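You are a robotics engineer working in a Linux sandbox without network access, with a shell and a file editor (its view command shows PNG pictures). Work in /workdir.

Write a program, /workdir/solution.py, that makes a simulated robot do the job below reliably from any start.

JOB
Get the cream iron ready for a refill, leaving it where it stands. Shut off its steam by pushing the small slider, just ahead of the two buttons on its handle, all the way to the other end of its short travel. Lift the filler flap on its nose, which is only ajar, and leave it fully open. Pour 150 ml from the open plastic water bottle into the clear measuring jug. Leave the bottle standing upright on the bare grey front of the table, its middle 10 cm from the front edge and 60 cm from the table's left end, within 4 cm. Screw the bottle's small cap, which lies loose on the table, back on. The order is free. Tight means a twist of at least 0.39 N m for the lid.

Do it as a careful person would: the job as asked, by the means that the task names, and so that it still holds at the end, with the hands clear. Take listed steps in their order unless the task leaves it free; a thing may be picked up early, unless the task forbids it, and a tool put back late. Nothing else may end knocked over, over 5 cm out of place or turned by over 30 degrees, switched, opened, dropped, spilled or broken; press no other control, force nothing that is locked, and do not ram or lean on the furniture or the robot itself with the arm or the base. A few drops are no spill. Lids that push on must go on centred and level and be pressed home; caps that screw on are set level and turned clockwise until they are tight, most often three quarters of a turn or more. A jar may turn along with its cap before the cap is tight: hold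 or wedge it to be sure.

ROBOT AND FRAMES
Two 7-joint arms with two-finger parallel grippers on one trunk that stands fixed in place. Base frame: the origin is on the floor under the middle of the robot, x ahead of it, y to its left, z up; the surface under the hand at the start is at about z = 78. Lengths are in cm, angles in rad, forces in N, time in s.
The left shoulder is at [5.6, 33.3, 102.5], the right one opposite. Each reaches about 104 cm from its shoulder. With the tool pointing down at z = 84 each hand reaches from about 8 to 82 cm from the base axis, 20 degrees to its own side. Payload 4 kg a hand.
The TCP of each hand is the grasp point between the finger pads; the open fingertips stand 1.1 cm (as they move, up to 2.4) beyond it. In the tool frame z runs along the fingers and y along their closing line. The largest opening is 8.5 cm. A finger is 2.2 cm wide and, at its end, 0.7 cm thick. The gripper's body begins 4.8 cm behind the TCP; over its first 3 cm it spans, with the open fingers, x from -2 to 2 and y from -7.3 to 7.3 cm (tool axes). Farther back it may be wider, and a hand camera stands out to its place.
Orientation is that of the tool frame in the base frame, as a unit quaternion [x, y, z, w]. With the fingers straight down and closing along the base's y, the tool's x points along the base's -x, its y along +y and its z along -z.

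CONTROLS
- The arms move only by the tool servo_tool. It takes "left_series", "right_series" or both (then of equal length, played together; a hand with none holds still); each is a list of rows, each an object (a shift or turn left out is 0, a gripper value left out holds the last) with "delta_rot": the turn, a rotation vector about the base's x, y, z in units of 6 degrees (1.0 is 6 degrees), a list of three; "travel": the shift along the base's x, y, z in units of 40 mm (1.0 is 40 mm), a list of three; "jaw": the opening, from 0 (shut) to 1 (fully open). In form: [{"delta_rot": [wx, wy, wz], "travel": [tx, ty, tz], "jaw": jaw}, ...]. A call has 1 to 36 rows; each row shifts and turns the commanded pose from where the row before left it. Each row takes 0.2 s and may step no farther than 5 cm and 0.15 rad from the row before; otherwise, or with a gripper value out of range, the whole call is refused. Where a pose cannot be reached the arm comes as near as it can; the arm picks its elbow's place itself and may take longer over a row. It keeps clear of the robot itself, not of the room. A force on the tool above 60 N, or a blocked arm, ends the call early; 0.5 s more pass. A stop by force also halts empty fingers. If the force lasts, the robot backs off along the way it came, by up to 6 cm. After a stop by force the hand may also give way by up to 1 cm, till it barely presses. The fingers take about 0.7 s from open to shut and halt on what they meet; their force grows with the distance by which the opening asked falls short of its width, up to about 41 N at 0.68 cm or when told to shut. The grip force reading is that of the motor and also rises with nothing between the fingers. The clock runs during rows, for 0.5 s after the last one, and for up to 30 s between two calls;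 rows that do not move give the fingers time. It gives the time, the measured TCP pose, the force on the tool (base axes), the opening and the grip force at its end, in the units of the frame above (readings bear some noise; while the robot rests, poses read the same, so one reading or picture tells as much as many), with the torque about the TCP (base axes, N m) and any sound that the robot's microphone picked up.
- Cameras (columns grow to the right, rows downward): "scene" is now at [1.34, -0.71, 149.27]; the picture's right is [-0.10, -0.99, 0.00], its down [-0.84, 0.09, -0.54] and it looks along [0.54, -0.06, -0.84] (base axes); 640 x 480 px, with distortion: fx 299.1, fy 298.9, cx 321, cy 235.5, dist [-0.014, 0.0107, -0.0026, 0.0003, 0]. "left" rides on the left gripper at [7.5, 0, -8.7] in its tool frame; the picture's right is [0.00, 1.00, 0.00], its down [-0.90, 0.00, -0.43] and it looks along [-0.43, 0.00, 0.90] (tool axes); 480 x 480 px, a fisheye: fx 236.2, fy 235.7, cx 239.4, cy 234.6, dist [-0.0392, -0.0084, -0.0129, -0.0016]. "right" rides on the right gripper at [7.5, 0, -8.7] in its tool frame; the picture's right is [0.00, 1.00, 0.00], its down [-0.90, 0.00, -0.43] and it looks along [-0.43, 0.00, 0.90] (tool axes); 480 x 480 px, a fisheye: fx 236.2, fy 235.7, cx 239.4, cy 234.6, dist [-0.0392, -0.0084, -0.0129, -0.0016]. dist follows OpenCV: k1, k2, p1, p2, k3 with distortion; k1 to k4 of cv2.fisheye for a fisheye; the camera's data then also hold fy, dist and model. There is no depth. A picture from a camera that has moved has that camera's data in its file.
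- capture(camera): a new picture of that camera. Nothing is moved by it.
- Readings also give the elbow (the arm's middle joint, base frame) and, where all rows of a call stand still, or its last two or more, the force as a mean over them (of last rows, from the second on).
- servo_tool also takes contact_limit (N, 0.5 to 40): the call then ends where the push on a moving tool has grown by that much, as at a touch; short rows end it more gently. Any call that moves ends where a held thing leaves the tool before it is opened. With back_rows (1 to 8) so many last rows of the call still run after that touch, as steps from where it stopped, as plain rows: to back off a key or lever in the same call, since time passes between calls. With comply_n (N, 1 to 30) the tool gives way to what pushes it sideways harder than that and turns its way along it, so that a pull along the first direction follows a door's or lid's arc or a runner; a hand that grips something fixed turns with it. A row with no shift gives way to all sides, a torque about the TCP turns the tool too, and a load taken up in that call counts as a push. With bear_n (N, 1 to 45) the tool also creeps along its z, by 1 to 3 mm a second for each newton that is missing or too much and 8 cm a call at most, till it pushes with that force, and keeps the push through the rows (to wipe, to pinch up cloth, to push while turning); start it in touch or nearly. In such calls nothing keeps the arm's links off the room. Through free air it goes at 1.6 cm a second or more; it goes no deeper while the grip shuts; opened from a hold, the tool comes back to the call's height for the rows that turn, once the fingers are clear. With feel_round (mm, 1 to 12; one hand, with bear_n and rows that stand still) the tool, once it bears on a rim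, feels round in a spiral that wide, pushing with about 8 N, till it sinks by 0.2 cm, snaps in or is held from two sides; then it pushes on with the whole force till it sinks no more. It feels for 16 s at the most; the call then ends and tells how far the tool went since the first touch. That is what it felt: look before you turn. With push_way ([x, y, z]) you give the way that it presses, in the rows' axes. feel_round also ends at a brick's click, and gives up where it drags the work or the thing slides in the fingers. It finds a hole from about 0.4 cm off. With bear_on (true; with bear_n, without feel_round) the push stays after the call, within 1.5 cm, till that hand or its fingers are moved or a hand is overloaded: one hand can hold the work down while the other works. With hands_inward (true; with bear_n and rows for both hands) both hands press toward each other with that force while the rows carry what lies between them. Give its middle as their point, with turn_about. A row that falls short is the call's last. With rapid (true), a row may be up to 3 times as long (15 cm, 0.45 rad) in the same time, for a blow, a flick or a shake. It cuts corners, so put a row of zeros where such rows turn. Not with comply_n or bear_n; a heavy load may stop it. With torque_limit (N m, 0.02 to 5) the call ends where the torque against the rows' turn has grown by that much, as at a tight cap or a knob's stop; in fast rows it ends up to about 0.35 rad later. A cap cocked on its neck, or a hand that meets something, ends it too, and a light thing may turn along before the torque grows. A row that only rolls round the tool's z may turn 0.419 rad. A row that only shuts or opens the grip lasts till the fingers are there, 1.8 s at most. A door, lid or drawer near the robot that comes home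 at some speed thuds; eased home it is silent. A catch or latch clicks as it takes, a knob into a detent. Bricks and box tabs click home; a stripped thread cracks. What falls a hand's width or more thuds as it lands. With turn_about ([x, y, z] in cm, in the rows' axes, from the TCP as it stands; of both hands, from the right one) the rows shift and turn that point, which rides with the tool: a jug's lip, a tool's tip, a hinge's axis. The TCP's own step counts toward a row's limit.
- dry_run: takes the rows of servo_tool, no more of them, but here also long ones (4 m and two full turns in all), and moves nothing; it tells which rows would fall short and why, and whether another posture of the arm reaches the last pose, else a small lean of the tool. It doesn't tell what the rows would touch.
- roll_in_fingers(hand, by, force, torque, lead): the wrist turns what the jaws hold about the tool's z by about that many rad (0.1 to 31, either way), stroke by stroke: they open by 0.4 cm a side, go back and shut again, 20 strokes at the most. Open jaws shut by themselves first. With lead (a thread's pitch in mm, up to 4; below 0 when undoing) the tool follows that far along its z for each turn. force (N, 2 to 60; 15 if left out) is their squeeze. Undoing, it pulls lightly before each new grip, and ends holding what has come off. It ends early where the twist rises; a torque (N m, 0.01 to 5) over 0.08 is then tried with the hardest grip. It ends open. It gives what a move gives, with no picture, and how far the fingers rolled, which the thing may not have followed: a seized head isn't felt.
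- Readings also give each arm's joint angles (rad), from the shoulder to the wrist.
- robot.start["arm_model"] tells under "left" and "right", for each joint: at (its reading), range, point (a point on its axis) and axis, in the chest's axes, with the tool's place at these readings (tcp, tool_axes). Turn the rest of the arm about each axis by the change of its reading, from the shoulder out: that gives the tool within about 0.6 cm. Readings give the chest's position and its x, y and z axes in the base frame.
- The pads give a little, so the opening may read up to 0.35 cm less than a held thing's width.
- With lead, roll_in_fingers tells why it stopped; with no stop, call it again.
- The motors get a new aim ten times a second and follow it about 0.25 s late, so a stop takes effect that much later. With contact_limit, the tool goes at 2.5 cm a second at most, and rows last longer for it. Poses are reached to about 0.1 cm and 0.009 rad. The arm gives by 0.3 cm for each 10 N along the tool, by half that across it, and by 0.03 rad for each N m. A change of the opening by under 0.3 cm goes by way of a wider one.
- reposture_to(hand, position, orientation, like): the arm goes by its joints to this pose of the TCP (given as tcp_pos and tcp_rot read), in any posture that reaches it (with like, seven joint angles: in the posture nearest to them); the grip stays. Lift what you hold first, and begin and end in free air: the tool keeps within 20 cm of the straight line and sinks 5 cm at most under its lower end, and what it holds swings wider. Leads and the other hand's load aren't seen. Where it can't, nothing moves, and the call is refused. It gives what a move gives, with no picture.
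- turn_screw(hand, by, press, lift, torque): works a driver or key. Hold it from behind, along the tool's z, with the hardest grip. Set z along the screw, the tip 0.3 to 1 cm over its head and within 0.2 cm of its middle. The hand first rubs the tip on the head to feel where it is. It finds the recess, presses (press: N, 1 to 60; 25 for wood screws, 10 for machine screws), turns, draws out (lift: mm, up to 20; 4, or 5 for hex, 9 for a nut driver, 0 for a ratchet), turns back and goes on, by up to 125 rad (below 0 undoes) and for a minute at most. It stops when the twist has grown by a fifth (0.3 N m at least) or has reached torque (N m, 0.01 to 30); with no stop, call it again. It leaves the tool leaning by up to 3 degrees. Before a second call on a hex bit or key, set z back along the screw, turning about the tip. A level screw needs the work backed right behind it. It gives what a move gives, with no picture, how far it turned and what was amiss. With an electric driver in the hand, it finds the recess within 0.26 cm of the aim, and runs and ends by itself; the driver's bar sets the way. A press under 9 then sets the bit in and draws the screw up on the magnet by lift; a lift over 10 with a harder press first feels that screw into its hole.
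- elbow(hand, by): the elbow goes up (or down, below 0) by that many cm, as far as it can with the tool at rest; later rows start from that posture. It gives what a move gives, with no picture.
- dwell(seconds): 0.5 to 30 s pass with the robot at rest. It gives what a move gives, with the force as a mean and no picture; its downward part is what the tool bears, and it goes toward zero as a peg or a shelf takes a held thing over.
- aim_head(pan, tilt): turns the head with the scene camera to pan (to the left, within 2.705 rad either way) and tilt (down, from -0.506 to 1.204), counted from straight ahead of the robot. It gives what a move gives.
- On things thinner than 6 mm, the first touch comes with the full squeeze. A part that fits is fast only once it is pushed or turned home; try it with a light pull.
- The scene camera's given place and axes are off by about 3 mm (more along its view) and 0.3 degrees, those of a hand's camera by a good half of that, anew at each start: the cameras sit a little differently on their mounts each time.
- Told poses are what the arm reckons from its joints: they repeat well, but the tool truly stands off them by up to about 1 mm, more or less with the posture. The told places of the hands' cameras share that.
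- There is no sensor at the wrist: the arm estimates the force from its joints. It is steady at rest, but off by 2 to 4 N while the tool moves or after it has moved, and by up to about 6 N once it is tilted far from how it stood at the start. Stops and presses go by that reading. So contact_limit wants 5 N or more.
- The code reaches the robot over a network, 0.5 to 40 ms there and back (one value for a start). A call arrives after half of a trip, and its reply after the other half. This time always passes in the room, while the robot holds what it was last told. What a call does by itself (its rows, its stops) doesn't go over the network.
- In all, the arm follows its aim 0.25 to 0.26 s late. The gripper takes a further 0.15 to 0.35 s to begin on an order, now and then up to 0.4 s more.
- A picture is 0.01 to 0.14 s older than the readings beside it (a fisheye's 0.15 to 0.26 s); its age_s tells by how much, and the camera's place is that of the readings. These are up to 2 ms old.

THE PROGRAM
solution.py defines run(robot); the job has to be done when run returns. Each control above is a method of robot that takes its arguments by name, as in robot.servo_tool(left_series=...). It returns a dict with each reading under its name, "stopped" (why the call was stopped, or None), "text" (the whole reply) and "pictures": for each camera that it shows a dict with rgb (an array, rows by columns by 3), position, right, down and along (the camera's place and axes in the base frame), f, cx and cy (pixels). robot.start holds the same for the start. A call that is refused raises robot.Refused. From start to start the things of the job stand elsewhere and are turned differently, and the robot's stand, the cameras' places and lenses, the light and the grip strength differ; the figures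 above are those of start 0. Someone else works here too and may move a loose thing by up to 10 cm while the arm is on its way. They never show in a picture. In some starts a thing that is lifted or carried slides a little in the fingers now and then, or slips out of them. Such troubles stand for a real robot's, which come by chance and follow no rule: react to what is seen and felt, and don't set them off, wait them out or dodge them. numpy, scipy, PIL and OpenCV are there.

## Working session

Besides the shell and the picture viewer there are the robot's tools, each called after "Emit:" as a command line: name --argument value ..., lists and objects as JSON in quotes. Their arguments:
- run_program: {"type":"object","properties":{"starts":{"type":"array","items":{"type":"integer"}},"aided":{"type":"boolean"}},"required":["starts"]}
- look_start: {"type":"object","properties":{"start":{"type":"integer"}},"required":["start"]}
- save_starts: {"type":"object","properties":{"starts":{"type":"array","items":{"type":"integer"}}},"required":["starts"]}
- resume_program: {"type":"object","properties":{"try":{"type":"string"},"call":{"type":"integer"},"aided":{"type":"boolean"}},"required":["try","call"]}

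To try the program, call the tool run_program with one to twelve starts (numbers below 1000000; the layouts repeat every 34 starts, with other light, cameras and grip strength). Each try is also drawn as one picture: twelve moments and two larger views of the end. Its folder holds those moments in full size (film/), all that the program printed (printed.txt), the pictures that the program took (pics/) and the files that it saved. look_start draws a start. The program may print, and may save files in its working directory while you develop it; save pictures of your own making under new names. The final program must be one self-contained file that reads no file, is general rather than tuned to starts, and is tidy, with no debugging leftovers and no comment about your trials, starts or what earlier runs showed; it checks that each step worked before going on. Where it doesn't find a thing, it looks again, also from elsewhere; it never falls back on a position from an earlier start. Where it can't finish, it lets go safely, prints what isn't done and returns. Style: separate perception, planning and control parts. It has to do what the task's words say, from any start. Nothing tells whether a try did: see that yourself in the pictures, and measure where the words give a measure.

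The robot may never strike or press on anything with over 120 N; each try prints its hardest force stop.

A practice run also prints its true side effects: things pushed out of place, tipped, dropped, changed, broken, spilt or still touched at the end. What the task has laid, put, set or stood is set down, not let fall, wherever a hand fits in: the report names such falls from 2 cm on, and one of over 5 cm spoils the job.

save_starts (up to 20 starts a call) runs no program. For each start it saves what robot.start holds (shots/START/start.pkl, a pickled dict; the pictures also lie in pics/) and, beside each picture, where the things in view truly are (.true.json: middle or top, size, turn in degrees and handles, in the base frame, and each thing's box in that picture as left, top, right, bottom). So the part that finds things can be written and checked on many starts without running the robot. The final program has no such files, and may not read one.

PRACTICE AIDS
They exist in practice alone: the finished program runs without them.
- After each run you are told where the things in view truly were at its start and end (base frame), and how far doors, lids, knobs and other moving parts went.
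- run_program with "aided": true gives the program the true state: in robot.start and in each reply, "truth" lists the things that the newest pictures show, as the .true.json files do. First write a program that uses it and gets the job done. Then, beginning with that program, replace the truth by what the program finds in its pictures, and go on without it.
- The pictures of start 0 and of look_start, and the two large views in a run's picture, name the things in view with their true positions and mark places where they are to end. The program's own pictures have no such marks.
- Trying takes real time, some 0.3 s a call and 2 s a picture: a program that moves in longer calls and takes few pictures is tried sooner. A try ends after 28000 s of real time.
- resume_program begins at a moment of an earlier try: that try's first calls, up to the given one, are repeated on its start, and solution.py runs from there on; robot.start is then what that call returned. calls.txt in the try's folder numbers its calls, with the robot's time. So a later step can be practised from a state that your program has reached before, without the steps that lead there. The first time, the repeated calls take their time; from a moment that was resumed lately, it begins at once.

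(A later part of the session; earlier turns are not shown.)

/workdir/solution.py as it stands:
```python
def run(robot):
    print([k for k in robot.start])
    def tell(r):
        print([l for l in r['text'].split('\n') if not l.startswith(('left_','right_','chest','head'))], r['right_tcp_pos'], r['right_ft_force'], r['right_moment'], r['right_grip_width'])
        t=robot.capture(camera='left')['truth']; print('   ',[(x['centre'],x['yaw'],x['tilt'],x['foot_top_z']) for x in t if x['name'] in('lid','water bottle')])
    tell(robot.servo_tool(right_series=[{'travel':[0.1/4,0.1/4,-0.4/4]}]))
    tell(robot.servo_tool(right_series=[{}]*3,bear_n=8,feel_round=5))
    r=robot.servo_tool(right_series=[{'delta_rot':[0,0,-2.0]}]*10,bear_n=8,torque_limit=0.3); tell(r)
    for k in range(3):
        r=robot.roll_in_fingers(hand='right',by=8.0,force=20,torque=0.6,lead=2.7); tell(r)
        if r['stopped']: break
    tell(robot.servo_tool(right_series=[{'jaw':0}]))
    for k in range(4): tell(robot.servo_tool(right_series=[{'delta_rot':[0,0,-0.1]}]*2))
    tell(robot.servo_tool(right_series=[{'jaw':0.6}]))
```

```bash
cd /workdir && cat src/d_routes.py src/e_control.py
```

```text
# ======================================================================================
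# Planning: the scene, the water, and the routes of the job
# ======================================================================================

HOVER = TABLE_TOP + 32.0     # level tools begin and end their routes at this height
CARRY = 2.5                  # the open bottle travels this far above the table
GRIP_PITCH = deg(8)
READY_TILT, FULL_TILT = deg(68), deg(93)
CAP_DROP = 2.45              # from the TCP down to the held cap's lower edge
CAP_TURN = 2.1               # the first turn of the cap, made by the wrist


@dataclass
class Scene:
    """What is known of the table and the things on it; a thing's place is its foot."""
    table: Table = None
    bottle: np.ndarray = None
    jug: np.ndarray = None
    handle: float = None
    cap: np.ndarray = None
    iron: Iron = None

    def goal(self):
        return self.table.spot(GOAL_FROM_FRONT, GOAL_FROM_LEFT)

    def frame(self):
        return self.table or Table(vec(18, 56, TABLE_TOP), 0.0)

    def clutter(self):
        return box(self.frame().corner, self.frame().heading, (0, -300, -100), (300, 300, BOTTLE_HEIGHT + 0.5))

    def obstacles(self):
        """The table, its things, and the room beyond its back and its ends, which is taken to be walled."""
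        def block(low, high):
            return box(self.frame().corner, self.frame().heading, low, high)
        found = [("table", block((0, -300, -100), (300, 300, 0))),
                 ("cloth", block((32, -300, -100), (300, 300, 1))),
                 ("room", block((TABLE_DEPTH - 14, -300, -100), (300, 300, 10))),
                 ("room", block((TABLE_DEPTH - 1, -300, -100), (300, 300, 300))),
                 ("room", block((-300, 16, -100), (300, 300, 300))),
                 ("room", block((-300, -300, -100), (300, -TABLE_LENGTH - 16, 300))),
                 ("robot", cylinder(vec(-5, 0, 0), 6, 170)), ("robot", balls(vec(-2, 0, 150)[None], 12)),
                 ("robot", box(np.zeros(3), 0, (-30, -100, 0), (30, 100, 75)))]
        if self.bottle is not None:
            found += [("bottle", cylinder(self.bottle, BOTTLE_RADIUS, TABLE_TOP + 15)),
                      ("bottle", cylinder(self.bottle, 2.2, TABLE_TOP + BOTTLE_HEIGHT + 0.4))]
        if self.jug is not None:
            top = TABLE_TOP + JUG_RIM[1]
            if self.handle is None:
                found += [("jug", cylinder(self.jug, 7.2, top)), ("jug", cylinder(self.jug, 10.1, top - 0.7))]
            else:
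                found += [("jug", cylinder(self.jug + out * bearing(self.handle), radius, top - low))
                          for out, radius, low in ((0, JUG_RIM[0], 0), (-5.2, 2.0, 0), (8.0, 2.3, 0.7))]
        if self.cap is not None:
            found += [("cap", cylinder(self.cap, CAP_RADIUS, TABLE_TOP + CAP_HEIGHT - 0.5))]
        if self.iron is not None:
            found += [("iron", box(self.iron.origin, self.iron.heading, (-20.5, -6.4, -20), (9, 6.4, 1))),
                      ("iron", box(self.iron.origin, self.iron.heading, (2, -2, -20), (6, 2, 3.5))),
                      ("cord", cylinder(self.iron.spot(vec(-16, -3, 0)), 6, self.iron.origin[2] + 4.5))]
        return found


@dataclass
class Grip:
    """How the bottle sits in a hand."""
    foot: np.ndarray     # in the tool frame
    frame: np.ndarray    # the tool's frame when the bottle is upright and the fingers point along x

    @staticmethod
    def nominal():
        frame = tool_frame(0.0, GRIP_PITCH)
        return Grip(-GRIP_HEIGHT * UP @ frame, frame)

    def axis(self):
        return UP @ self.frame

    def leg(self, foot, heading, lean=np.eye(3)):
        rot = lean @ rotation(scaled(heading, UP)) @ self.frame
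        load = np.array([(*(self.foot + height * self.axis()), radius) for height, radius in
                         ((2.6, 3.0), (6.5, 3.3), (10, 3.3), (13, 3.2), (16, 2.3), (19.5, 1.7))])
        return Leg(foot - apply(rot, self.foot), rot, ("table", "cloth"), 6.4, load, ("bottle",))


def volume_below(level):
    heights = np.arange(BOTTLE_INSIDE[0, 0], BOTTLE_HEIGHT, 0.01)
    return np.pi * (inner_radius(heights[heights < level]) ** 2).sum() * 0.01


def volume_kept(tilts):
    """What the bottle holds when it is tilted so far."""
    heights = np.arange(BOTTLE_INSIDE[0, 0], BOTTLE_HEIGHT, 0.05)
    radii = inner_radius(heights)
    surface = radii[-1] - (BOTTLE_HEIGHT - heights) / np.tan(np.asarray(tilts)[..., None])
    angles = np.arccos(np.clip(surface / radii, -1, 1))
    return (radii ** 2 * (angles - np.sin(angles) * np.cos(angles))).sum(axis=-1) * 0.05


def tilt_keeping(volume):
    tilts = np.linspace(FULL_TILT, READY_TILT, 200)
    return float(np.interp(volume, volume_kept(tilts), tilts))


def hovering(pos, height=HOVER):
    return flat(pos) + height * UP


def camera_on(target, rot, distance):
    """Where the TCP stands when the hand's camera looks at the target from that distance."""
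    return target - apply(rot, vec(7.5, 0, -8.7) + scaled(distance, unit(vec(-0.43, 0, 0.9))))


def park_route(hand):
    side = 1 if hand == "left" else -1

    def build(heading):
        return [Leg(vec(38, 42 * side, 122), tool_frame(heading, deg(70)))], 0
    return build, {"heading": (-0.1, 0.1)}


def look_route(target, heading):
    def build(aside, pitch, distance):
        rot = tool_frame(heading + aside, pitch)
        return [Leg(camera_on(target, rot, distance), rot)], 5 * aside ** 2
    return build, {"aside": (-0.8, 0.8), "pitch": (0.3, 1.2), "distance": (36, 50)}


def withdraw_route(pos, rot, opening):
    """Back along the fingers, then up and out of the clutter."""
    def build(back, x, y, height):
        behind = pos - scaled(back, rot[:, 2])
        clear = vec(behind[:, 0] + x, behind[:, 1] + y, np.maximum(behind[:, 2], height))
        legs = [Leg(pos, rot), Leg(behind, rot, ("bottle", "cap", "table", "iron"), opening), Leg(clear, rot, (), opening)]
        return legs, 0.3 * np.abs(back - 10) + 0.2 * np.hypot(x, y) + (HOVER - height)
    return build, {"back": (2, 14), "x": (-12, 12), "y": (-12, 12), "height": (HOVER - 6, HOVER)}


# ----------------------------------------------------------------------------------- bottle

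def fetch_legs(foot, heading):
    """From above and behind, to just short of the standing bottle, to the grip."""
    rot = tool_frame(heading, GRIP_PITCH)
    grip = foot + GRIP_HEIGHT * UP
    short = grip - 11 * rot[..., 2]
    return [Leg(hovering(short - 2 * bearing(heading)), rot), Leg(short, rot), Leg(grip, rot, ("bottle",))]


def carry_legs(grip, start, heading, end, turn, bend):
    """From a foot's place by a bent way to another, low over the table, while the hand turns."""
    via = (start + end) / 2 + scaled(bend, unit(np.cross(UP, end - start)))
    return [grip.leg(hovering(foot, TABLE_TOP + CARRY), heading + share * turn)
            for foot, share in ((start, 0), (via, 0.5), (end, 1))]


def tilted_leg(grip, jug, heading, way, tilt):
    """The bottle tilted toward `way`, its lip a little short of the jug's middle and above its rim."""
    lean = rotation(scaled(tilt, np.cross(UP, bearing(way))))
    above = np.interp(tilt, [READY_TILT, FULL_TILT], [6.0, 3.0])
    lip = jug + (JUG_RIM[1] + above) * UP - 1.3 * bearing(way)
    return grip.leg(lip - apply(lean, BOTTLE_HEIGHT * UP + 1.2 * bearing(way)), heading, lean)


def beside(jug, way):
    return jug - 13.0 * bearing(way)


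def bottle_route(scene, start, grip=None, heading=None, pour=True):
    """Takes the bottle, unless it is held at that heading; pours, if wanted; stands it at the goal and leaves."""
    held, grip = grip is not None, grip or Grip.nominal()

    def build(goal_turn, goal_bend, goal_x, goal_y, heading=heading, turn=0.0, bend=0.0, way=0.0):
        legs = [grip.leg(start, heading)] if held else fetch_legs(start, heading)
        foot = start
        cost = 2 * (goal_x ** 2 + goal_y ** 2) + 0.1 * (np.abs(bend) + np.abs(goal_bend)) + np.abs(turn) + np.abs(goal_turn)
        if pour:
            foot = beside(scene.jug, heading + turn + way)
            legs += carry_legs(grip, start, heading, foot, turn, bend)
            heading = heading + turn
            legs += [tilted_leg(grip, scene.jug, heading, heading + way, tilt) for tilt in (READY_TILT, FULL_TILT, READY_TILT)]
            cost = cost + 60 * np.cos(way) ** 2
        goal = scene.goal() + vec(goal_x, goal_y, 0)
        legs += carry_legs(grip, foot, heading, goal, goal_turn, goal_bend)
        for leg in legs[3:]:
            inward = (leg.pos - scene.table.corner) @ bearing(scene.table.heading)
            cost = cost + 2 * np.maximum(0, 4 - inward)
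        legs += [grip.leg(goal, heading + goal_turn)]
        legs += [replace(leg, gone=("bottle",)) for leg in fetch_legs(goal, heading + goal_turn)[1::-1]]
        return legs, cost

    ranges = {"goal_turn": (-2.5, 2.5), "goal_bend": (-25, 25), "goal_x": (-1.7, 1.7), "goal_y": (-1.7, 1.7)}
    if pour:
        ranges.update(turn=(-2.5, 2.5), bend=(-25, 25), way=(-1.9, 1.9))
    if not held:
        ranges.update(heading=(-np.pi, np.pi))
    return build, ranges


def hold_route(foot):
    def build(heading):
        return fetch_legs(foot, heading), 0
    return build, {"heading": (-np.pi, np.pi)}


# -------------------------------------------------------------------------------------- cap

def downward(heading):
    return tool_frame(heading, np.pi / 2)


def cap_route(cap, bottle, shoulder):
    """Down to the cap, with it over the bottle's neck, and round by the cap's first turn."""
    def build(heading, turn, inward):
        rot, turned = downward(heading), downward(heading + turn)
        neck = bottle + (BOTTLE_HEIGHT + CAP_DROP - 0.6) * UP
        held = {"opening": 3.2, "load": np.array([(0, 0, 1.6, 1.6)])}
        legs = [Leg(hovering(cap + scaled(inward, unit(flat(shoulder - cap))), HOVER - 4), rot),
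                Leg(cap + 9 * UP, rot, ("cap",)),
                Leg(cap + CAP_DROP * UP, rot, ("cap", "table", "cloth"), 5.0),
                Leg(cap + 9 * UP, rot, ("cap", "table", "cloth"), **held),
                Leg(neck + 6 * UP + min(10.0, norm(cap - bottle)) * unit(cap - bottle), turned, ("cap",), **held),
                Leg(neck + 6 * UP, turned, ("bottle",), **held)]
        legs += [Leg(neck, downward(heading + turn - share * CAP_TURN), ("bottle", "holder"), 4.5) for share in (0, 0.5, 1)]
        return legs, 0.2 * inward + np.abs(turn)
    return build, {"heading": (-np.pi, np.pi), "turn": (-1.5, 1.5), "inward": (0, 20)}


# ------------------------------------------------------------------------------------- iron

def slider_legs(iron, pitch, push):
    """Two places to look from, then the shut fingertips' lower edge over, behind and against the slider."""
    rot = tool_frame(iron.heading, pitch)
    way = iron.way(SLIDER_WAY)
    behind = iron.origin + 0.3 * np.cross(way, iron.way(vec(0, 1, 0))) - 1.0 * way - apply(rot, vec(-1.1, 0, 2.4))
    middle = iron.spot(vec(1.5, 0, 0))
    return ([Leg(camera_on(middle, rot, 28), rot), Leg(camera_on(middle, rot, 20), rot, ("iron",))]
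            + [Leg(pos, rot, ("iron",), 0.0) for pos in (behind + 2 * UP, behind, behind + (1.0 + push) * way)])


def slider_route(iron):
    def build(pitch):
        return slider_legs(iron, pitch, 1.0), 200 * (pitch - deg(50)) ** 2
    return build, {"pitch": (deg(42), deg(58))}


# The way of the finger's upper edge under the flap, as distance and slope from the hinge.
FLAP_STROKE = ((8.4, -44), (6.16, -42), (5.2, -28), (4.6, -10), (4.5, 10), (4.5, 30), (4.5, 44))


def flap_legs(iron, side, pitch, aside, last):
    """From the iron's left (side 1) or right, the shut fingers go in ahead of the nose and lift the flap."""
    rot = tool_frame(iron.heading - side * np.pi / 2 + aside, pitch, side * deg(25))
    edge = apply(rot, vec(1.1, 0.7 * side, 1.4))
    stroke = [iron.spot(HINGE + reach * vec(np.cos(deg(slope)), 0, np.sin(deg(slope)))) - edge
              for reach, slope in FLAP_STROKE + ((4.5, last),)]
    wait = stroke[0] + iron.way(vec(0, 11 * side, 2))
    away = stroke[-1] + iron.way(vec(1.5, 0, -1.5))
    return ([Leg(hovering(wait + iron.way(vec(0, 4 * side, 0))), rot), Leg(wait, rot)]
            + [Leg(pos, rot, ("iron",), 0.0) for pos in stroke + [away, wait]])


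def flap_route(iron, side):
    def build(pitch, aside):
        return flap_legs(iron, side, pitch, aside, 52), 300 * (pitch - deg(10)) ** 2 + 300 * aside ** 2
    return build, {"pitch": (deg(5), deg(18)), "aside": (-0.2, 0.2)}

# ======================================================================================
# Control: moves, grips and pictures
# ======================================================================================

class Controller:
    """The robot's calls, with its newest readings."""

    ROW_TIME, MOST_ROWS = 0.2, 36

    def __init__(self, robot):
        self.robot = robot
        self.readings = dict(robot.start)
        chest = np.array(self.readings["chest position"]), np.array(self.readings["chest axes"])
        self.arms = {hand: ArmModel(hand, robot.start["arm_model"][hand], *chest) for hand in HANDS}

    def call(self, name, **arguments):
        reply = getattr(self.robot, name)(**arguments)
        self.readings.update(reply)
        return reply

    def pose(self, hand):
        return (np.array(self.readings[hand + "_tcp_pos"]),
                Rotation.from_quat(self.readings[hand + "_tcp_rot"]).as_matrix())

    def posture(self, hand):
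        return np.array(self.readings[hand + "_joint angles"])

    def opening(self, hand):
        return self.readings[hand + "_grip_width"]

    def force(self, hand):
        return np.array(self.readings[hand + "_ft_force"])

    def play(self, hand, poses, **options):
        """Steps through the poses, from the first one; tells why it was stopped, if it was."""
        rows = [{"travel": ((pos - last_pos) / 4).tolist(), "delta_rot": (turn_between(last_rot, rot) / deg(6)).tolist()}
                for (last_pos, last_rot), (pos, rot) in zip(poses, poses[1:])]
        for first in range(0, len(rows), self.MOST_ROWS):
            stopped = self.call("servo_tool", **{hand + "_series": rows[first:first + self.MOST_ROWS]}, **options)["stopped"]
            if stopped:
                return stopped
        return None

    def glide(self, hand, pos, rot=None, speed=15.0, turn_speed=0.5, **options):
        """A straight move that starts and ends gently; tells why it was stopped, if it was."""
        start_pos, start_rot = self.pose(hand)
        shift = pos - start_pos
        turn = np.zeros(3) if rot is None else turn_between(start_rot, rot)
        rows = int(max(norm(shift) / speed, norm(turn) / turn_speed) * np.pi / 2 / self.ROW_TIME) + 2
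        shares = 0.5 - 0.5 * np.cos(np.linspace(0, np.pi, rows + 1))
        return self.play(hand, [(start_pos + s * shift, rotation(s * turn) @ start_rot) for s in shares], **options)

    def move(self, hand, pos, rot=None, **options):
        """A glide that has to arrive."""
        stopped = self.glide(hand, pos, rot, **options)
        now_pos, now_rot = self.pose(hand)
        if stopped or norm(now_pos - pos) > 1.0 or (rot is not None and norm(turn_between(now_rot, rot)) > 0.06):
            raise StepFailed(f"the {hand} hand did not arrive ({stopped or 'out of reach'})")

    def creep(self, hand, shift, limit, speed=1.0):
        """Goes slowly until the hand meets something; tells whether it did."""
        pos, rot = self.pose(hand)
        rows = int(norm(shift) / speed / self.ROW_TIME) + 1
        return self.play(hand, [(pos + s * shift, rot) for s in np.linspace(0, 1, rows + 1)], contact_limit=limit) is not None

    def swing(self, hand, postures):
        """Goes by the joints through the postures, in pieces short enough to stay on that way."""
        for goal in postures:
            start = self.posture(hand)
            pieces = int(np.abs((goal - start) * [1, 1, 1, 1, 0.6, 0.6, 0.3]).max() / 0.8) + 1
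            for share in np.arange(1, pieces + 1) / pieces:
                posture = start + share * (goal - start)
                pos, rot = self.arms[hand].forward(posture[None])[:2]
                try:
                    stopped = self.call("reposture_to", hand=hand, position=pos[0].tolist(), like=posture.tolist(),
                                        orientation=Rotation.from_matrix(rot[0]).as_quat().tolist())["stopped"]
                except self.robot.Refused as refusal:
                    raise StepFailed(f"the {hand} arm cannot change its posture ({refusal})") from None
                if stopped:
                    raise StepFailed(f"the {hand} arm was stopped ({stopped})")

    def set_jaw(self, hand, opening):
        self.call("servo_tool", **{hand + "_series": [{"jaw": float(np.clip(opening / 8.5, 0, 1))}]})
        return self.opening(hand)

    def wait(self, seconds):
        self.call("dwell", seconds=seconds)
```

```bash
cd /workdir && cat tmp/p.py tmp/fake.py tmp/t7.py tmp/t8.py
```

```text
import pickle,sys,types,time,json,glob,os
from PIL import Image
m=types.ModuleType('sol'); sys.modules['sol']=m
exec(compile(''.join(open('/workdir/src/'+f).read() for f in sorted(os.listdir('/workdir/src')) if f.endswith('.py')),'all.py','exec'),m.__dict__)
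globals().update({k:v for k,v in m.__dict__.items() if not k.startswith('__')})
np.set_printoptions(precision=2,suppress=True,linewidth=170)
def raw(f): return pickle.load(open(f,'rb'))
def pose(st,h): return np.array(st[h+'_tcp_pos']),Rotation.from_quat(st[h+'_tcp_rot']).as_matrix()
_mount={}
def mount(start,h):
    if (start,h) not in _mount:
        st=raw(f'/workdir/shots/{start}/start.pkl'); _mount[start,h]=find_mount(View(st['pictures'][h]),*pose(st,h))
    return _mount[start,h]
def load(f,cal=True):
    d=raw(f); p=d['pic']; sh=None
    if p.get('model')=='fisheye' and cal:
        h=min(HANDS,key=lambda h:norm(pose(d['st'],h)[0]+pose(d['st'],h)[1]@vec(7.5,0,-8.8)-p['position']))
        e=d.get('mount',{}).get(h)
        if e is None: e=mount(int(f.split('start')[1].split('/')[0]),h)
        sh=pose(d['st'],h)[0]+pose(d['st'],h)[1]@e
    v=View(p,sh); v.st=d['st']; return v
def rect(cam,o,a,b,ra,rb,k,grid=1,lab=1,img=None):
    s=np.arange(ra[0],ra[1],1/k); t=np.arange(rb[1],rb[0],-1/k)
    uv=cam.project(o+s[None,:,None]*a+t[:,None,None]*b)
    im=np.clip(cv2.remap(cam.rgb if img is None else img,uv,None,cv2.INTER_CUBIC),0,255).astype(np.uint8); ov=im.copy()
    if grid:
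        for g in np.arange(np.ceil(ra[0]/grid)*grid,ra[1],grid):
            x=int(round((g-ra[0])*k)); cv2.line(ov,(x,0),(x,len(t)),(255,0,0),1)
        for g in np.arange(np.ceil(rb[0]/grid)*grid,rb[1],grid):
            y=int(round((rb[1]-g)*k)); cv2.line(ov,(0,y),(len(s),y),(255,0,0),1)
        im=cv2.addWeighted(im,0.75,ov,0.25,0)
        for g in np.arange(np.ceil(ra[0]/grid/lab)*grid*lab,ra[1],grid*lab): cv2.putText(im,f'{g:g}',(int((g-ra[0])*k)+1,12),0,0.4,(255,255,0),1)
        for g in np.arange(np.ceil(rb[0]/grid/lab)*grid*lab,rb[1],grid*lab): cv2.putText(im,f'{g:g}',(1,int((rb[1]-g)*k)-2),0,0.4,(255,255,0),1)
    return im
def crop(v,centre,half,k,outlines=(),pts=None,img=None):
    c=np.round(v.project(centre)).astype(int); src=np.clip(v.rgb if img is None else img,0,255).astype(np.uint8)
    if src.ndim==2: src=np.dstack([src]*3)
    M=np.array([[k,0,k*(half-c[0])],[0,k,k*(half-c[1])]],float); im=cv2.warpAffine(src,M,(int(2*half*k),)*2,flags=cv2.INTER_CUBIC)
    for o in outlines:
        for a,b in (v.project(o.reshape(-1,2,3))-c+half)*k: cv2.circle(im,tuple(np.round((a+b)/2).astype(int).tolist()),1,(255,0,0),-1)
    if pts is not None:
        for a in (v.project(pts.reshape(-1,3))-c+half)*k: cv2.circle(im,tuple(np.round(a).astype(int).tolist()),1,(0,255,0),-1)
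    return im
def save(f,rows):
    R=[]
    for r in rows:
        h=max(i.shape[0] for i in r); R.append(np.hstack([np.pad(i,((0,h-i.shape[0]),(0,0),(0,0))) for i in r]))
    w=max(i.shape[1] for i in R); Image.fromarray(np.vstack([np.pad(i,((0,0),(0,w-i.shape[1]),(0,0))) for i in R])).save(f)
def things(start): return {t['name']:t for t in json.load(open(f'/workdir/shots/{start}/pics/000_scene.true.json'))['things']}
def S_of(s):
    T=things(s); off=np.array(T['bare front of the table']['top'])-vec(37,-6,78); return vec(75.1,2.02,91.5)+off
IA=bearing(deg(25.6)); IL=np.cross(UP,IA)
def truth_of(s):
    T={}
    for c in('left','right','scene'): T.update({t['name']:t for t in json.load(open(f'/workdir/shots/{s}/pics/000_{c}.true.json'))['things']})
    off=np.array(T['bare front of the table']['top'])-vec(37,-6,78); jy=deg(T['measuring jug']['yaw']); fz=lambda n: flat(np.array(T[n]['centre']))+78*UP
    return dict(corner=vec(22,60,78)+off,bottle=fz('water bottle'),jug=fz('measuring jug')-1.5*bearing(jy),handle=jy,cap=vec(34,22,78)+off,slider=vec(75.1,2.02,91.5)+off)
def asif(v,h,tcp,tool):
    import copy; p,R=pose(v.st,h); w=copy.copy(v); w.pos=tcp+tool@((v.pos-p)@R); w.axes=tool@R.T@v.axes; return w
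class R0:
    def __init__(s,st): s.start=st
def planner(c,sc,h,q,rng):
    o=OTHER[h]; ce,r=c.arms[o].spheres(q[o][None])
    return Planner(c.arms[h],sc.obstacles()+[('holder',balls(ce[0],r+0.5)),('robot',cylinder(c.arms[o].shoulder,7,110)),('own',cylinder(c.arms[h].shoulder,5.5,92))],sc.clutter(),q[h],rng)
def setup(s,seed=0):
    c=Controller(R0(raw(f'/workdir/shots/{s}/start.pkl'))); T=truth_of(s); rng=np.random.default_rng(seed)
    sc=Scene(Table(T['corner'],0),T['bottle'],T['jug'],T['handle'],T['cap'],Iron(T['slider'],deg(25.6)))
    q={h:c.posture(h) for h in HANDS}
    for h in HANDS: q[h]=planner(c,sc,h,q,rng).search(park_route(h),count=150).postures[0]
    return c,sc,q,rng
def explain(P,p):
    print(round(p.cost),{k:round(float(v),1) for k,v in p.choice.items()})
    for q,l in zip(p.postures,p.legs):
        ce,r=P.arm.spheres(q[None],l.opening,l.load); o=[]
        for n,d in P.obstacles:
            e=0 if n in l.gone else FIRST_HAND_SPHERE if n in l.near else None
            g=(d(ce[:,:e])-r[:e])[0]
            if len(g) and g.min()<4.5: o.append(f'{n}:{g.argmin()}:{g.min():.1f}')
        print('  ',l.pos.round(0),q.round(1),'strain',P.arm.strain(q[None]).round(1),'cost',P.cost(q[None],l,0.8).round(1),*o)
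import pickle,sys,numpy as np
from scipy.spatial.transform import Rotation
class Fake:
    class Refused(Exception): pass
    def __init__(s,start,ns):
        s.start=pickle.load(open(f'/workdir/shots/{start}/start.pkl','rb')); s.st={k:v for k,v in s.start.items() if k not in('arm_model',)}
        s.ns=ns; s.arms={h:ns['ArmModel'](h,s.start['arm_model'][h],np.array(s.start['chest position']),np.array(s.start['chest axes'])) for h in('left','right')}
        import json; s.start['truth']=json.load(open(f'/workdir/shots/{start}/pics/000_scene.true.json'))['things']; s.st['truth']=[]
    def setq(s,h,q):
        p,R=s.arms[h].forward(q[None])[:2]; s.st[h+'_joint angles']=q.tolist(); s.st[h+'_tcp_pos']=p[0].tolist(); s.st[h+'_tcp_rot']=Rotation.from_matrix(R[0]).as_quat().tolist()
    def servo_tool(s,**kw):
        for h in('left','right'):
            if h+'_series' not in kw: continue
            q=np.array(s.st[h+'_joint angles'])[None]; p,R=s.arms[h].forward(q)[:2]
            assert len(kw[h+'_series'])<=36
            for r in kw[h+'_series']:
                t=np.array(r.get('travel',[0,0,0]))*4; w=np.array(r.get('delta_rot',[0,0,0]))*np.radians(6)
                assert np.linalg.norm(t)<=5 and np.linalg.norm(w)<=0.15
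                p=p+t; R=Rotation.from_rotvec(w).as_matrix()@R
                q,_=s.arms[h].solve(p,R,q,4); s.st['clock']+=0.2
                if 'jaw' in r: s.st[h+'_grip_width']=r['jaw']*8.5
            s.setq(h,q[0])
        return dict(s.st)
    def reposture_to(s,hand,position,orientation,like): s.setq(hand,np.array(like)); return dict(s.st)
    def roll_in_fingers(s,**k): return dict(s.st)
    def dwell(s,seconds): return dict(s.st)
    def aim_head(s,**k): return dict(s.st)
    def capture(s,camera): return {'stopped':None,'pictures':{camera:s.start['pictures'][camera]}}
if __name__=='__main__':
    import os,types; m=types.ModuleType('sol'); sys.modules['sol']=m; ns=m.__dict__
    exec(compile(open('/workdir/solution.py').read(),'solution.py','exec'),ns)
    os.makedirs('/tmp/fk',exist_ok=True); os.chdir('/tmp/fk'); ns['run'](Fake(int(sys.argv[1]),ns))
exec(open('/workdir/tmp/p.py').read())
print([(t,round(float(volume_kept(deg(t))))) for t in range(74,94,2)],volume_below(13.85),volume_below(10.1),volume_below(21.3))
class R:
    def __init__(s,st): s.start=st
def planner(c,sc,h,q,rng):
    o=OTHER[h]; ce,r=c.arms[o].spheres(q[o][None])
    return Planner(c.arms[h],sc.obstacles()+[('holder',balls(ce[0],r+0.5)),('robot',cylinder(c.arms[o].shoulder,7,110)),('robot',cylinder(c.arms[h].shoulder,5.5,92))],sc.clutter(),q[h],rng)
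import copy
for s in map(int,sys.argv[1:]):
    c=Controller(R(raw(f'shots/{s}/start.pkl'))); T=truth_of(s); rng=np.random.default_rng(0)
    sc=Scene(Table(T['corner'],0),T['bottle'],T['jug'],T['handle'],T['cap'],Iron(T['slider'],deg(25.6)))
    q={h:c.posture(h) for h in HANDS}; out=[s]
    for h in HANDS:
        P=planner(c,sc,h,q,rng); p=P.search(park_route(h),count=150); w=P.way_to(p.postures[0]); q[h]=p.postures[0]; out.append(w and len(w))
    for h in HANDS:
        t=time.time(); s2=copy.copy(sc); P=planner(c,sc,h,q,rng)
        P.obstacles=[o for o in P.obstacles]
        b,r=bottle_route(sc,sc.bottle)
        def b2(**k):
            L,co=b(**k)
            for l in L[3:]: l.gone=True
            return L,co
        P.obstacles=[o for o in P.obstacles if o[0]!='bottle']
        p=P.search((b,r))
        out+=[h,None if p is None else (round(p.cost),{k:round(float(v),1) for k,v in p.choice.items() if k in('heading','turn','way','bend')},(P.way_to(p.postures[0]) or []).__len__()),round(time.time()-t,1)]
    print(*out,flush=True)
exec(open('/workdir/tmp/p.py').read())
c,sc,q,rng=setup(0); print(c.arms['left'].low,c.arms['left'].high); P=planner(c,sc,'left',q,rng)
b,r=bottle_route(sc,sc.bottle); explain(P,P.search((b,r)))
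for w in(1.5,-1.5):
    r['way']=(w-0.05,w+0.05); p=P.search((b,r)); p and explain(P,p)
```

```bash
cd /workdir && cat exp/e4.py exp/e5.py exp/e6.py exp/base.py; cat tmp/t6.py
```

```text
def run(robot):
    jy=deg(-120); J=vec(35.6,-22.8,78)-2*bearing(jy); B=vec(48.9,26.8,78); G=vec(32,0,78)
    x=X(robot,B,J,jy,vec(34,22,78),vec(75.1,2,91.5)); c=x.c
    x.park('right')
    P=deg(8); H=10.0
    ax=tool_frame(0,P).T@UP
    load=np.array([list(ax*(z-H))+[3.3] for z in(3.3,7,11)])
    def pour_pose(h2,phi,th):
        d=bearing(h2+phi); T=rotation(scaled(th,np.cross(UP,d)))
        lip=J+UP*(14.5+4)-1.5*d
        return lip-apply(T,UP*(21.3-H)+1.1*d), T@tool_frame(h2,P)
    def fam(h1,h2,phi,h3):
        R1=tool_frame(h1,P); R2=tool_frame(h2,P); R3=tool_frame(h3,P); g=B+UP*H
        p0,Rp0=pour_pose(h2,phi,deg(68)); p1,Rp1=pour_pose(h2,phi,deg(89))
        low=flat(p0)+UP*(78+H+2.5); kw=dict(near=('bottle','table'),load=load,opening=6.4)
        return [Leg(g-11*R1[...,2],R1),Leg(g,R1,('bottle',)),Leg(g+2.5*UP,R1,**kw),Leg(low,R2,**kw),Leg(p0,Rp0,**kw),Leg(p1,Rp1,**kw),Leg(p0,Rp0,**kw),Leg(low,R2,**kw),
                Leg(G+UP*(H+2.5),R3,**kw),Leg(G+UP*H,R3,**kw),Leg(G+UP*H-11*R3[...,2],R3,('bottle',))], 20*np.cos(phi)**2
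    t=time.process_time()
    pl=x.planner('left').search(fam,[(-np.pi,1),(-np.pi,0.5),(-2,2),(-np.pi,0.5)]); print('plan',time.process_time()-t)
    x.begin(pl); L=pl.legs; h='left'; h1,h2,phi,h3=pl.choice
    x.snap(h,'g0')
    c.move(h,L[1].pos,L[1].rot,speed=6); x.snap(h,'g1'); c.set_jaw(h,0); x.say(h,'grip'); x.snap(h,'g2'); x.bottle=None
    c.move(h,L[2].pos,speed=4); x.say(h,'lift')
    c.move(h,L[3].pos,L[3].rot,speed=12); x.snap(h,'g3')
    # watcher
    def wf(a,pt,d):
        R=tool_frame(a,pt); return [Leg(J+2*UP-apply(R,scaled(d,LOOK)+CAMP),R)], (pt-deg(15))**2*20+(d-22)*0.5+10*np.maximum(0,np.cos(a-(h2+phi)))
    w=x.planner('right').search(wf,[(-1,3),(0,0.8),(22,30)]); x.begin(w)
    x.snap('right','w00'); x.snap('scene','s00')
    c.move(h,L[4].pos,L[4].rot,speed=8,turn_speed=0.4); x.say(h,'68')
    for i,th in enumerate([68,72,75,78,80,82,83,84]):
        p,R=pour_pose(h2,phi,deg(th)); c.move(h,p,R,speed=3,turn_speed=0.06); 
        x.snap('right',f'w{th}a'); c.wait(4); x.say(h,f'th {th}'); x.snap('right',f'w{th}b')
        if th in(75,82): x.snap('left',f'l{th}'); x.snap('scene',f's{th}')
    print(c.readings['truth']); print(c.readings['text'][:100])
    c.move(h,L[6].pos,L[6].rot,speed=8,turn_speed=0.4)
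    c.move(h,L[7].pos,L[7].rot,speed=8,turn_speed=0.4); x.snap('right','w99'); x.snap('left','l99')
    c.move(h,L[8].pos,L[8].rot,speed=10); print(c.creep(h,-3.5*UP,5)); x.say(h,'down')
    c.set_jaw(h,8.5); c.move(h,L[10].pos,L[10].rot,speed=6); x.snap('left','l100')
def run(robot):
    t0=time.time()
    x=from_truth(robot); c=x.c; S=x.slider; a=bearing(x.iyaw); lat=np.cross(UP,a)
    x.park('right'); x.park('left'); c.call('aim_head',pan=0,tilt=0.95); x.snap('scene','s0'); x.snap('left','pl'); x.snap('right','pr')
    def tr(tag): print(tag,[(truth(c,"iron's "+n) or {}).get('now') for n in('steam slider','filler flap','spray button','steam burst button')],(truth(c,"iron's filler flap") or {}).get('pivot'))
    # slider
    t=a*np.cos(deg(25))-UP*np.sin(deg(25)); n=np.cross(t,lat); h='right'
    def view(R,d): return S+a*1.5-apply(R,scaled(d,LOOK)+CAMP)
    def fam(pt):
        R=tool_frame(x.iyaw,pt); e=apply(R,vec(-1.1,0,2.4))
        R1=tool_frame(x.iyaw-0.5,pt); R2=tool_frame(x.iyaw+0.5,pt)
        return [Leg(view(R,27),R),Leg(view(R,19),R,('iron',)),Leg(view(R1,19),R1,('iron',)),Leg(view(R2,19),R2,('iron',)),Leg(view(R,19),R,('iron',)),Leg(S-1.2*t+0.3*n-e,R,('iron',),0),Leg(S+0.6*t+0.3*n-e,R,('iron',),0)],100*(pt-deg(50))**2
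    p=x.planner(h).search(fam,[(deg(40),deg(60))],count=300); x.begin(p); L=p.legs
    for i in range(4):
        if i: c.move(h,L[i].pos,L[i].rot)
        x.snap(h,f'i{i}')
    c.move(h,L[4].pos,L[4].rot); c.set_jaw(h,0); x.snap(h,'i4')
    c.move(h,L[5].pos+2*UP,speed=6); c.move(h,L[5].pos,speed=2); x.say(h,'pre'); x.snap(h,'i5'); tr('pre')
    for k in range(6):
        c.creep(h,0.3*t,12,1.0); x.say(h,f'push {k}'); x.snap('scene','tmp'); tr('')
    c.move(h,c.pose(h)[0]-0.5*t+3*UP,speed=4); c.set_jaw(h,8.5); c.move(h,L[4].pos,L[4].rot); x.snap(h,'i6'); tr('after'); c.move(h,L[0].pos,L[0].rot)
    print('real',time.time()-t0)
    # flap
    h='left'; H=S+2.0*a-1.4*UP
    def at(r,al): return H+r*(a*np.cos(deg(al))+UP*np.sin(deg(al)))
    way=[(8.4,-44),(6.16,-42),(5.2,-28),(4.6,-10),(4.5,10),(4.5,30),(4.5,40),(4.5,44),(4.5,47),(4.5,50),(4.5,53)]
    def fam(pt,dh):
        R=tool_frame(x.iyaw-np.pi/2+dh,pt,deg(25)); e=apply(R,vec(1.1,0.7,1.4))
        return [Leg(at(*way[0])-e+10*lat+2*UP,R,(),0)]+[Leg(at(*w)-e,R,('iron',),0) for w in way],100*(pt-deg(10))**2+100*dh**2
    p=x.planner(h).search(fam,[(deg(5),deg(20)),(-0.2,0.2)],count=300); x.begin(p); L=p.legs
    x.snap(h,'f0'); c.set_jaw(h,0)
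    for i,l in enumerate(L[1:]):
        c.move(h,l.pos,l.rot,speed=6 if i==0 else 3); x.say(h,f'flap {way[i]}')
        x.snap('right' if i!=1 else 'left',f'f{i+1}'); tr('')
    c.move(h,c.pose(h)[0]+1.5*a-1.5*UP,speed=3); c.move(h,c.pose(h)[0]+10*lat,speed=8); c.set_jaw(h,8.5); x.snap(h,'f20'); x.snap('right','f21'); x.snap('scene','f22'); tr('end')
    x.park('left'); print('real',time.time()-t0)
    # cap
    h='right'; C=x.cap; B=x.bottle
    def fam(hd,hd2):
        R=tool_frame(hd,np.pi/2); R2=tool_frame(hd2,np.pi/2)
        return [Leg(C+10*UP,R),Leg(C+2.45*UP,R,('cap','table'),3.2),Leg(C+10*UP,R,('cap','table'),3.2),Leg(B+8*unit(C-B)+27*UP,R2,('cap',),3.2),Leg(B+27*UP,R2,('cap','bottle'),3.2),Leg(B+23*UP,R2,('bottle',),3.2)],0
    p=x.planner(h).search(fam,[(-np.pi,np.pi)]*2,count=300); x.begin(p); L=p.legs
    x.snap(h,'c0'); c.set_jaw(h,5); c.move(h,L[1].pos+1.0*UP,speed=6); x.snap(h,'c1')
    print(c.creep(h,-2*UP,6)); x.say(h,'touch')
    c.move(h,L[1].pos,speed=2); c.set_jaw(h,0); x.say(h,'grip cap'); x.snap(h,'c2')
    c.move(h,L[2].pos); c.move(h,L[3].pos,L[3].rot); c.move(h,L[4].pos); x.snap(h,'c3'); print(truth(c,'lid'))
    P=deg(8)
    def fam(hd):
        R=tool_frame(hd,P); return [Leg(B+10*UP-11*R[...,2],R),Leg(B+10*UP,R,('bottle',))],0
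    p=x.planner('left').search(fam,[(-np.pi,1)],count=300); x.begin(p); M=p.legs; x.snap('left','h0')
    c.move('left',M[1].pos,speed=6); x.snap('left','h1'); c.set_jaw('left',0); x.say('left','hold'); x.snap('left','h2'); x.snap(h,'c4'); print(truth(c,'water bottle'))
    c.move(h,B+24.5*UP,speed=3); x.snap('left','h3'); x.snap(h,'c5'); print(truth(c,'lid'))
    print(c.creep(h,-3*UP,6)); x.say(h,'on neck'); x.snap('left','h4'); print(truth(c,'lid'))
    for k in range(3):
        r=c.call('roll_in_fingers',hand=h,by=6.0,force=20,torque=0.55,lead=2.7)
        print([l for l in r['text'].split('\n') if not l.startswith(('left_','right_','chest','head'))]); x.say(h,'roll'); x.snap('left',f'h5{k}'); print(truth(c,'lid'),truth(c,'water bottle'))
        if 'twist' in r['text'] or r['stopped']: break
    c.move(h,c.pose(h)[0]+6*UP); x.snap('left','h6'); x.snap(h,'c6'); c.set_jaw('left',8.5); c.move('left',M[0].pos); x.snap('left','h7'); print('real',time.time()-t0)
def run(robot):
    print([k for k in robot.start])
    def tell(r):
        print([l for l in r['text'].split('\n') if not l.startswith(('left_','right_','chest','head'))], r['right_tcp_pos'], r['right_ft_force'], r['right_moment'], r['right_grip_width'])
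        t=robot.capture(camera='left')['truth']; print('   ',[(x['centre'],x['yaw'],x['tilt'],x['foot_top_z']) for x in t if x['name'] in('lid','water bottle')])
    tell(robot.servo_tool(right_series=[{'travel':[0.1/4,0.1/4,-0.4/4]}]))
    tell(robot.servo_tool(right_series=[{}]*3,bear_n=8,feel_round=5))
    r=robot.servo_tool(right_series=[{'delta_rot':[0,0,-2.0]}]*10,bear_n=8,torque_limit=0.3); tell(r)
    for k in range(3):
        r=robot.roll_in_fingers(hand='right',by=8.0,force=20,torque=0.6,lead=2.7); tell(r)
        if r['stopped']: break
    tell(robot.servo_tool(right_series=[{'jaw':0}]))
    for k in range(4): tell(robot.servo_tool(right_series=[{'delta_rot':[0,0,-0.1]}]*2))
    tell(robot.servo_tool(right_series=[{'jaw':0.6}]))
import json, pickle, time
import numpy as np, cv2
from scipy.spatial.transform import Rotation as Rot
np.set_printoptions(precision=2, suppress=True, linewidth=160)
def V(*a): return np.array(a, float)
def unit(v): v=np.asarray(v,float); return v/np.linalg.norm(v)
def rot(axis, ang): return Rot.from_rotvec(unit(axis)*ang).as_matrix()
def tool(heading, pitch, roll=0.0):
    """fingers point to heading (deg), pitch deg below horizontal, camera on top"""
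    h,p=np.radians(heading),np.radians(pitch)
    z=V(np.cos(h)*np.cos(p),np.sin(h)*np.cos(p),-np.sin(p))
    x=V(np.cos(h)*np.sin(p),np.sin(h)*np.sin(p),np.cos(p))
    R=np.column_stack([x,np.cross(z,x),z])
    return R@rot([0,0,1],np.radians(roll))
class Bot:
    def __init__(s, robot):
        s.r=robot; s.st=dict(robot.start); s.n=0
    def call(s,name,**kw):
        r=getattr(s.r,name)(**kw); s.st.update(r); return r
    def pose(s,h): return V(*s.st[h+'_tcp_pos']), Rot.from_quat(s.st[h+'_tcp_rot']).as_matrix()
    def follow(s,h,poses,jaw=None,**kw):
        r=None
        for i in range(0,len(poses),36):
            p,R=s.pose(h); rows=[]
            for q,Q in poses[i:i+36]:
                row={'travel':((q-p)/4).tolist(),'delta_rot':(Rot.from_matrix(Q@R.T).as_rotvec()/np.radians(6)).tolist()}
                if jaw is not None: row['jaw']=jaw
                rows.append(row); p,R=q,Q
            r=s.call('servo_tool',**{h+'_series':rows},**kw)
            if r['stopped']: print('STOP',r['stopped']); break
        return r
    def move(s,h,q=None,Q=None,step=3.0,rstep=0.1,jaw=None,**kw):
        p,R=s.pose(h); q=p if q is None else np.asarray(q,float); Q=R if Q is None else Q
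        w=Rot.from_matrix(Q@R.T).as_rotvec()
        n=max(1,int(np.ceil(max(np.linalg.norm(q-p)/step,np.linalg.norm(w)/rstep))))
        r=s.follow(h,[(p+(q-p)*k/n,Rot.from_rotvec(w*k/n).as_matrix()@R) for k in range(1,n+1)],jaw,**kw)
        p,R=s.pose(h); e=np.linalg.norm(p-q); a=np.linalg.norm(Rot.from_matrix(Q@R.T).as_rotvec())
        print(f"{h} at {p} err {e:.2f} {a:.3f} F {s.st[h+'_ft_force']} w {s.st[h+'_grip_width']} q {s.st[h+'_joint angles']}")
        return r
    def jaw(s,h,j): return s.call('servo_tool',**{h+'_series':[{'jaw':j}]})
    def snap(s,cam,name):
        r=s.call('capture',camera=cam); p=r['pictures'][cam]
        pickle.dump({'pic':p,'st':{k:v for k,v in s.st.items() if k not in('pictures','arm_model')}},open(f'{name}.pkl','wb'))
        return p
    def truth(s,name):
        for t in s.st.get('truth',[]):
            if t['name']==name: return t
CAM=V(7.5,0,-8.7); LOOK=unit([-0.43,0,0.9])
def view(target,dist,Q):
    return np.asarray(target,float)-Q@(LOOK*dist+CAM)
exec(open('/workdir/tmp/p.py').read())
np.set_printoptions(precision=3)
rows=[]
for f in('007_start0/g1','007_start0/g2','007_start0/g3','007_start0/l75','007_start0/l82','007_start0/l99','008_start1/h1','008_start1/h2','008_start4/h1','008_start4/h2'):
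    v=asif(load(f'runs/{f}.pkl'),'left',10*UP,tool_frame(0,deg(8))); t=time.time()
    r=find_held_bottle(v,10*UP)
    if r is None: print(f,None); rows.append(crop(v,14*UP,170,1)); continue
    foot,ax=r; fix=rotation(np.cross(ax,UP)); w=asif(v,'left',fix@(10*UP-foot),fix@tool_frame(0,deg(8))) if 0 else None
    import copy; w=copy.copy(v); w.pos=fix@(v.pos-foot); w.axes=fix@v.axes
    lv,b=find_level(w,np.zeros(3),7,16); print(f,foot,np.degrees(ax[0]).round(2),'level',round(lv,2),round(b,2),round(time.time()-t,2))
    z=np.zeros(3); rows.append(crop(w,15.5*UP,170,1.1,[band(w,19.755*UP,1.57,0.39),arc(w,z,3.2,LABEL[1],-1,1,20),arc(w,z,inner_radius(lv),lv,-np.pi,np.pi,40)]))
save('tmp/a.png',[rows[:5],rows[5:]])
for r,s in(('008_start1',1),('008_start4',4)):
    T=truth_of(s); V=[load(f'runs/{r}/{f}.pkl') for f in('s0','pl','pr')]; t=time.time(); tb=Table(T['corner'],0)
    i,b=find_iron(V,(tb.spot(50,65),(27,57))); print('iron',i.origin-T['slider'],np.degrees(i.heading).round(1),round(b,2),round(time.time()-t,2))
    for f in('i0','i1','i2','i3','i6'):
        v=load(f'runs/{r}/{f}.pkl'); t=time.time(); n,b=find_nose([v],i,4); print(' ',f,(n.origin-T['slider'])@rotation(deg(25.6)*UP),np.degrees(n.heading).round(1),round(b,2),np.array(slider_travel(v,n)),round(time.time()-t,2))
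    for f in('f0','f20'): a,b=flap_slope(load(f'runs/{r}/{f}.pkl'),n); print('  flap',np.degrees(a),b)
    for f in('c0','c1'): c,b=find_cap([load(f'runs/{r}/{f}.pkl')],(T['cap'],(12,12))); print('  cap',c-T['cap'],b)
    for f in('c2','c3','c4','c5'):
        v=load(f'runs/{r}/{f}.pkl'); p,R=pose(v.st,'right'); c,b=find_drum(v,1.6,1.3,p-2.45*UP,[0.8,0.8,0.5]); g,b2=find_drum(v,1.57,0.39,T['bottle']+19.755*UP,[1.5,1.5,0]); print('  held',f,(c-p)@R,round(b,2),'ring',g-T['bottle'],round(b2,2))
    for f in('h0','h1'):
        v=load(f'runs/{r}/{f}.pkl'); print('  bottle',find_bottle([v],(T['bottle'],(12,12)))[0]-T['bottle'],find_ring(v,T['bottle']+19.95*UP,[1.5,1.5,0.3]) -T['bottle'])
```

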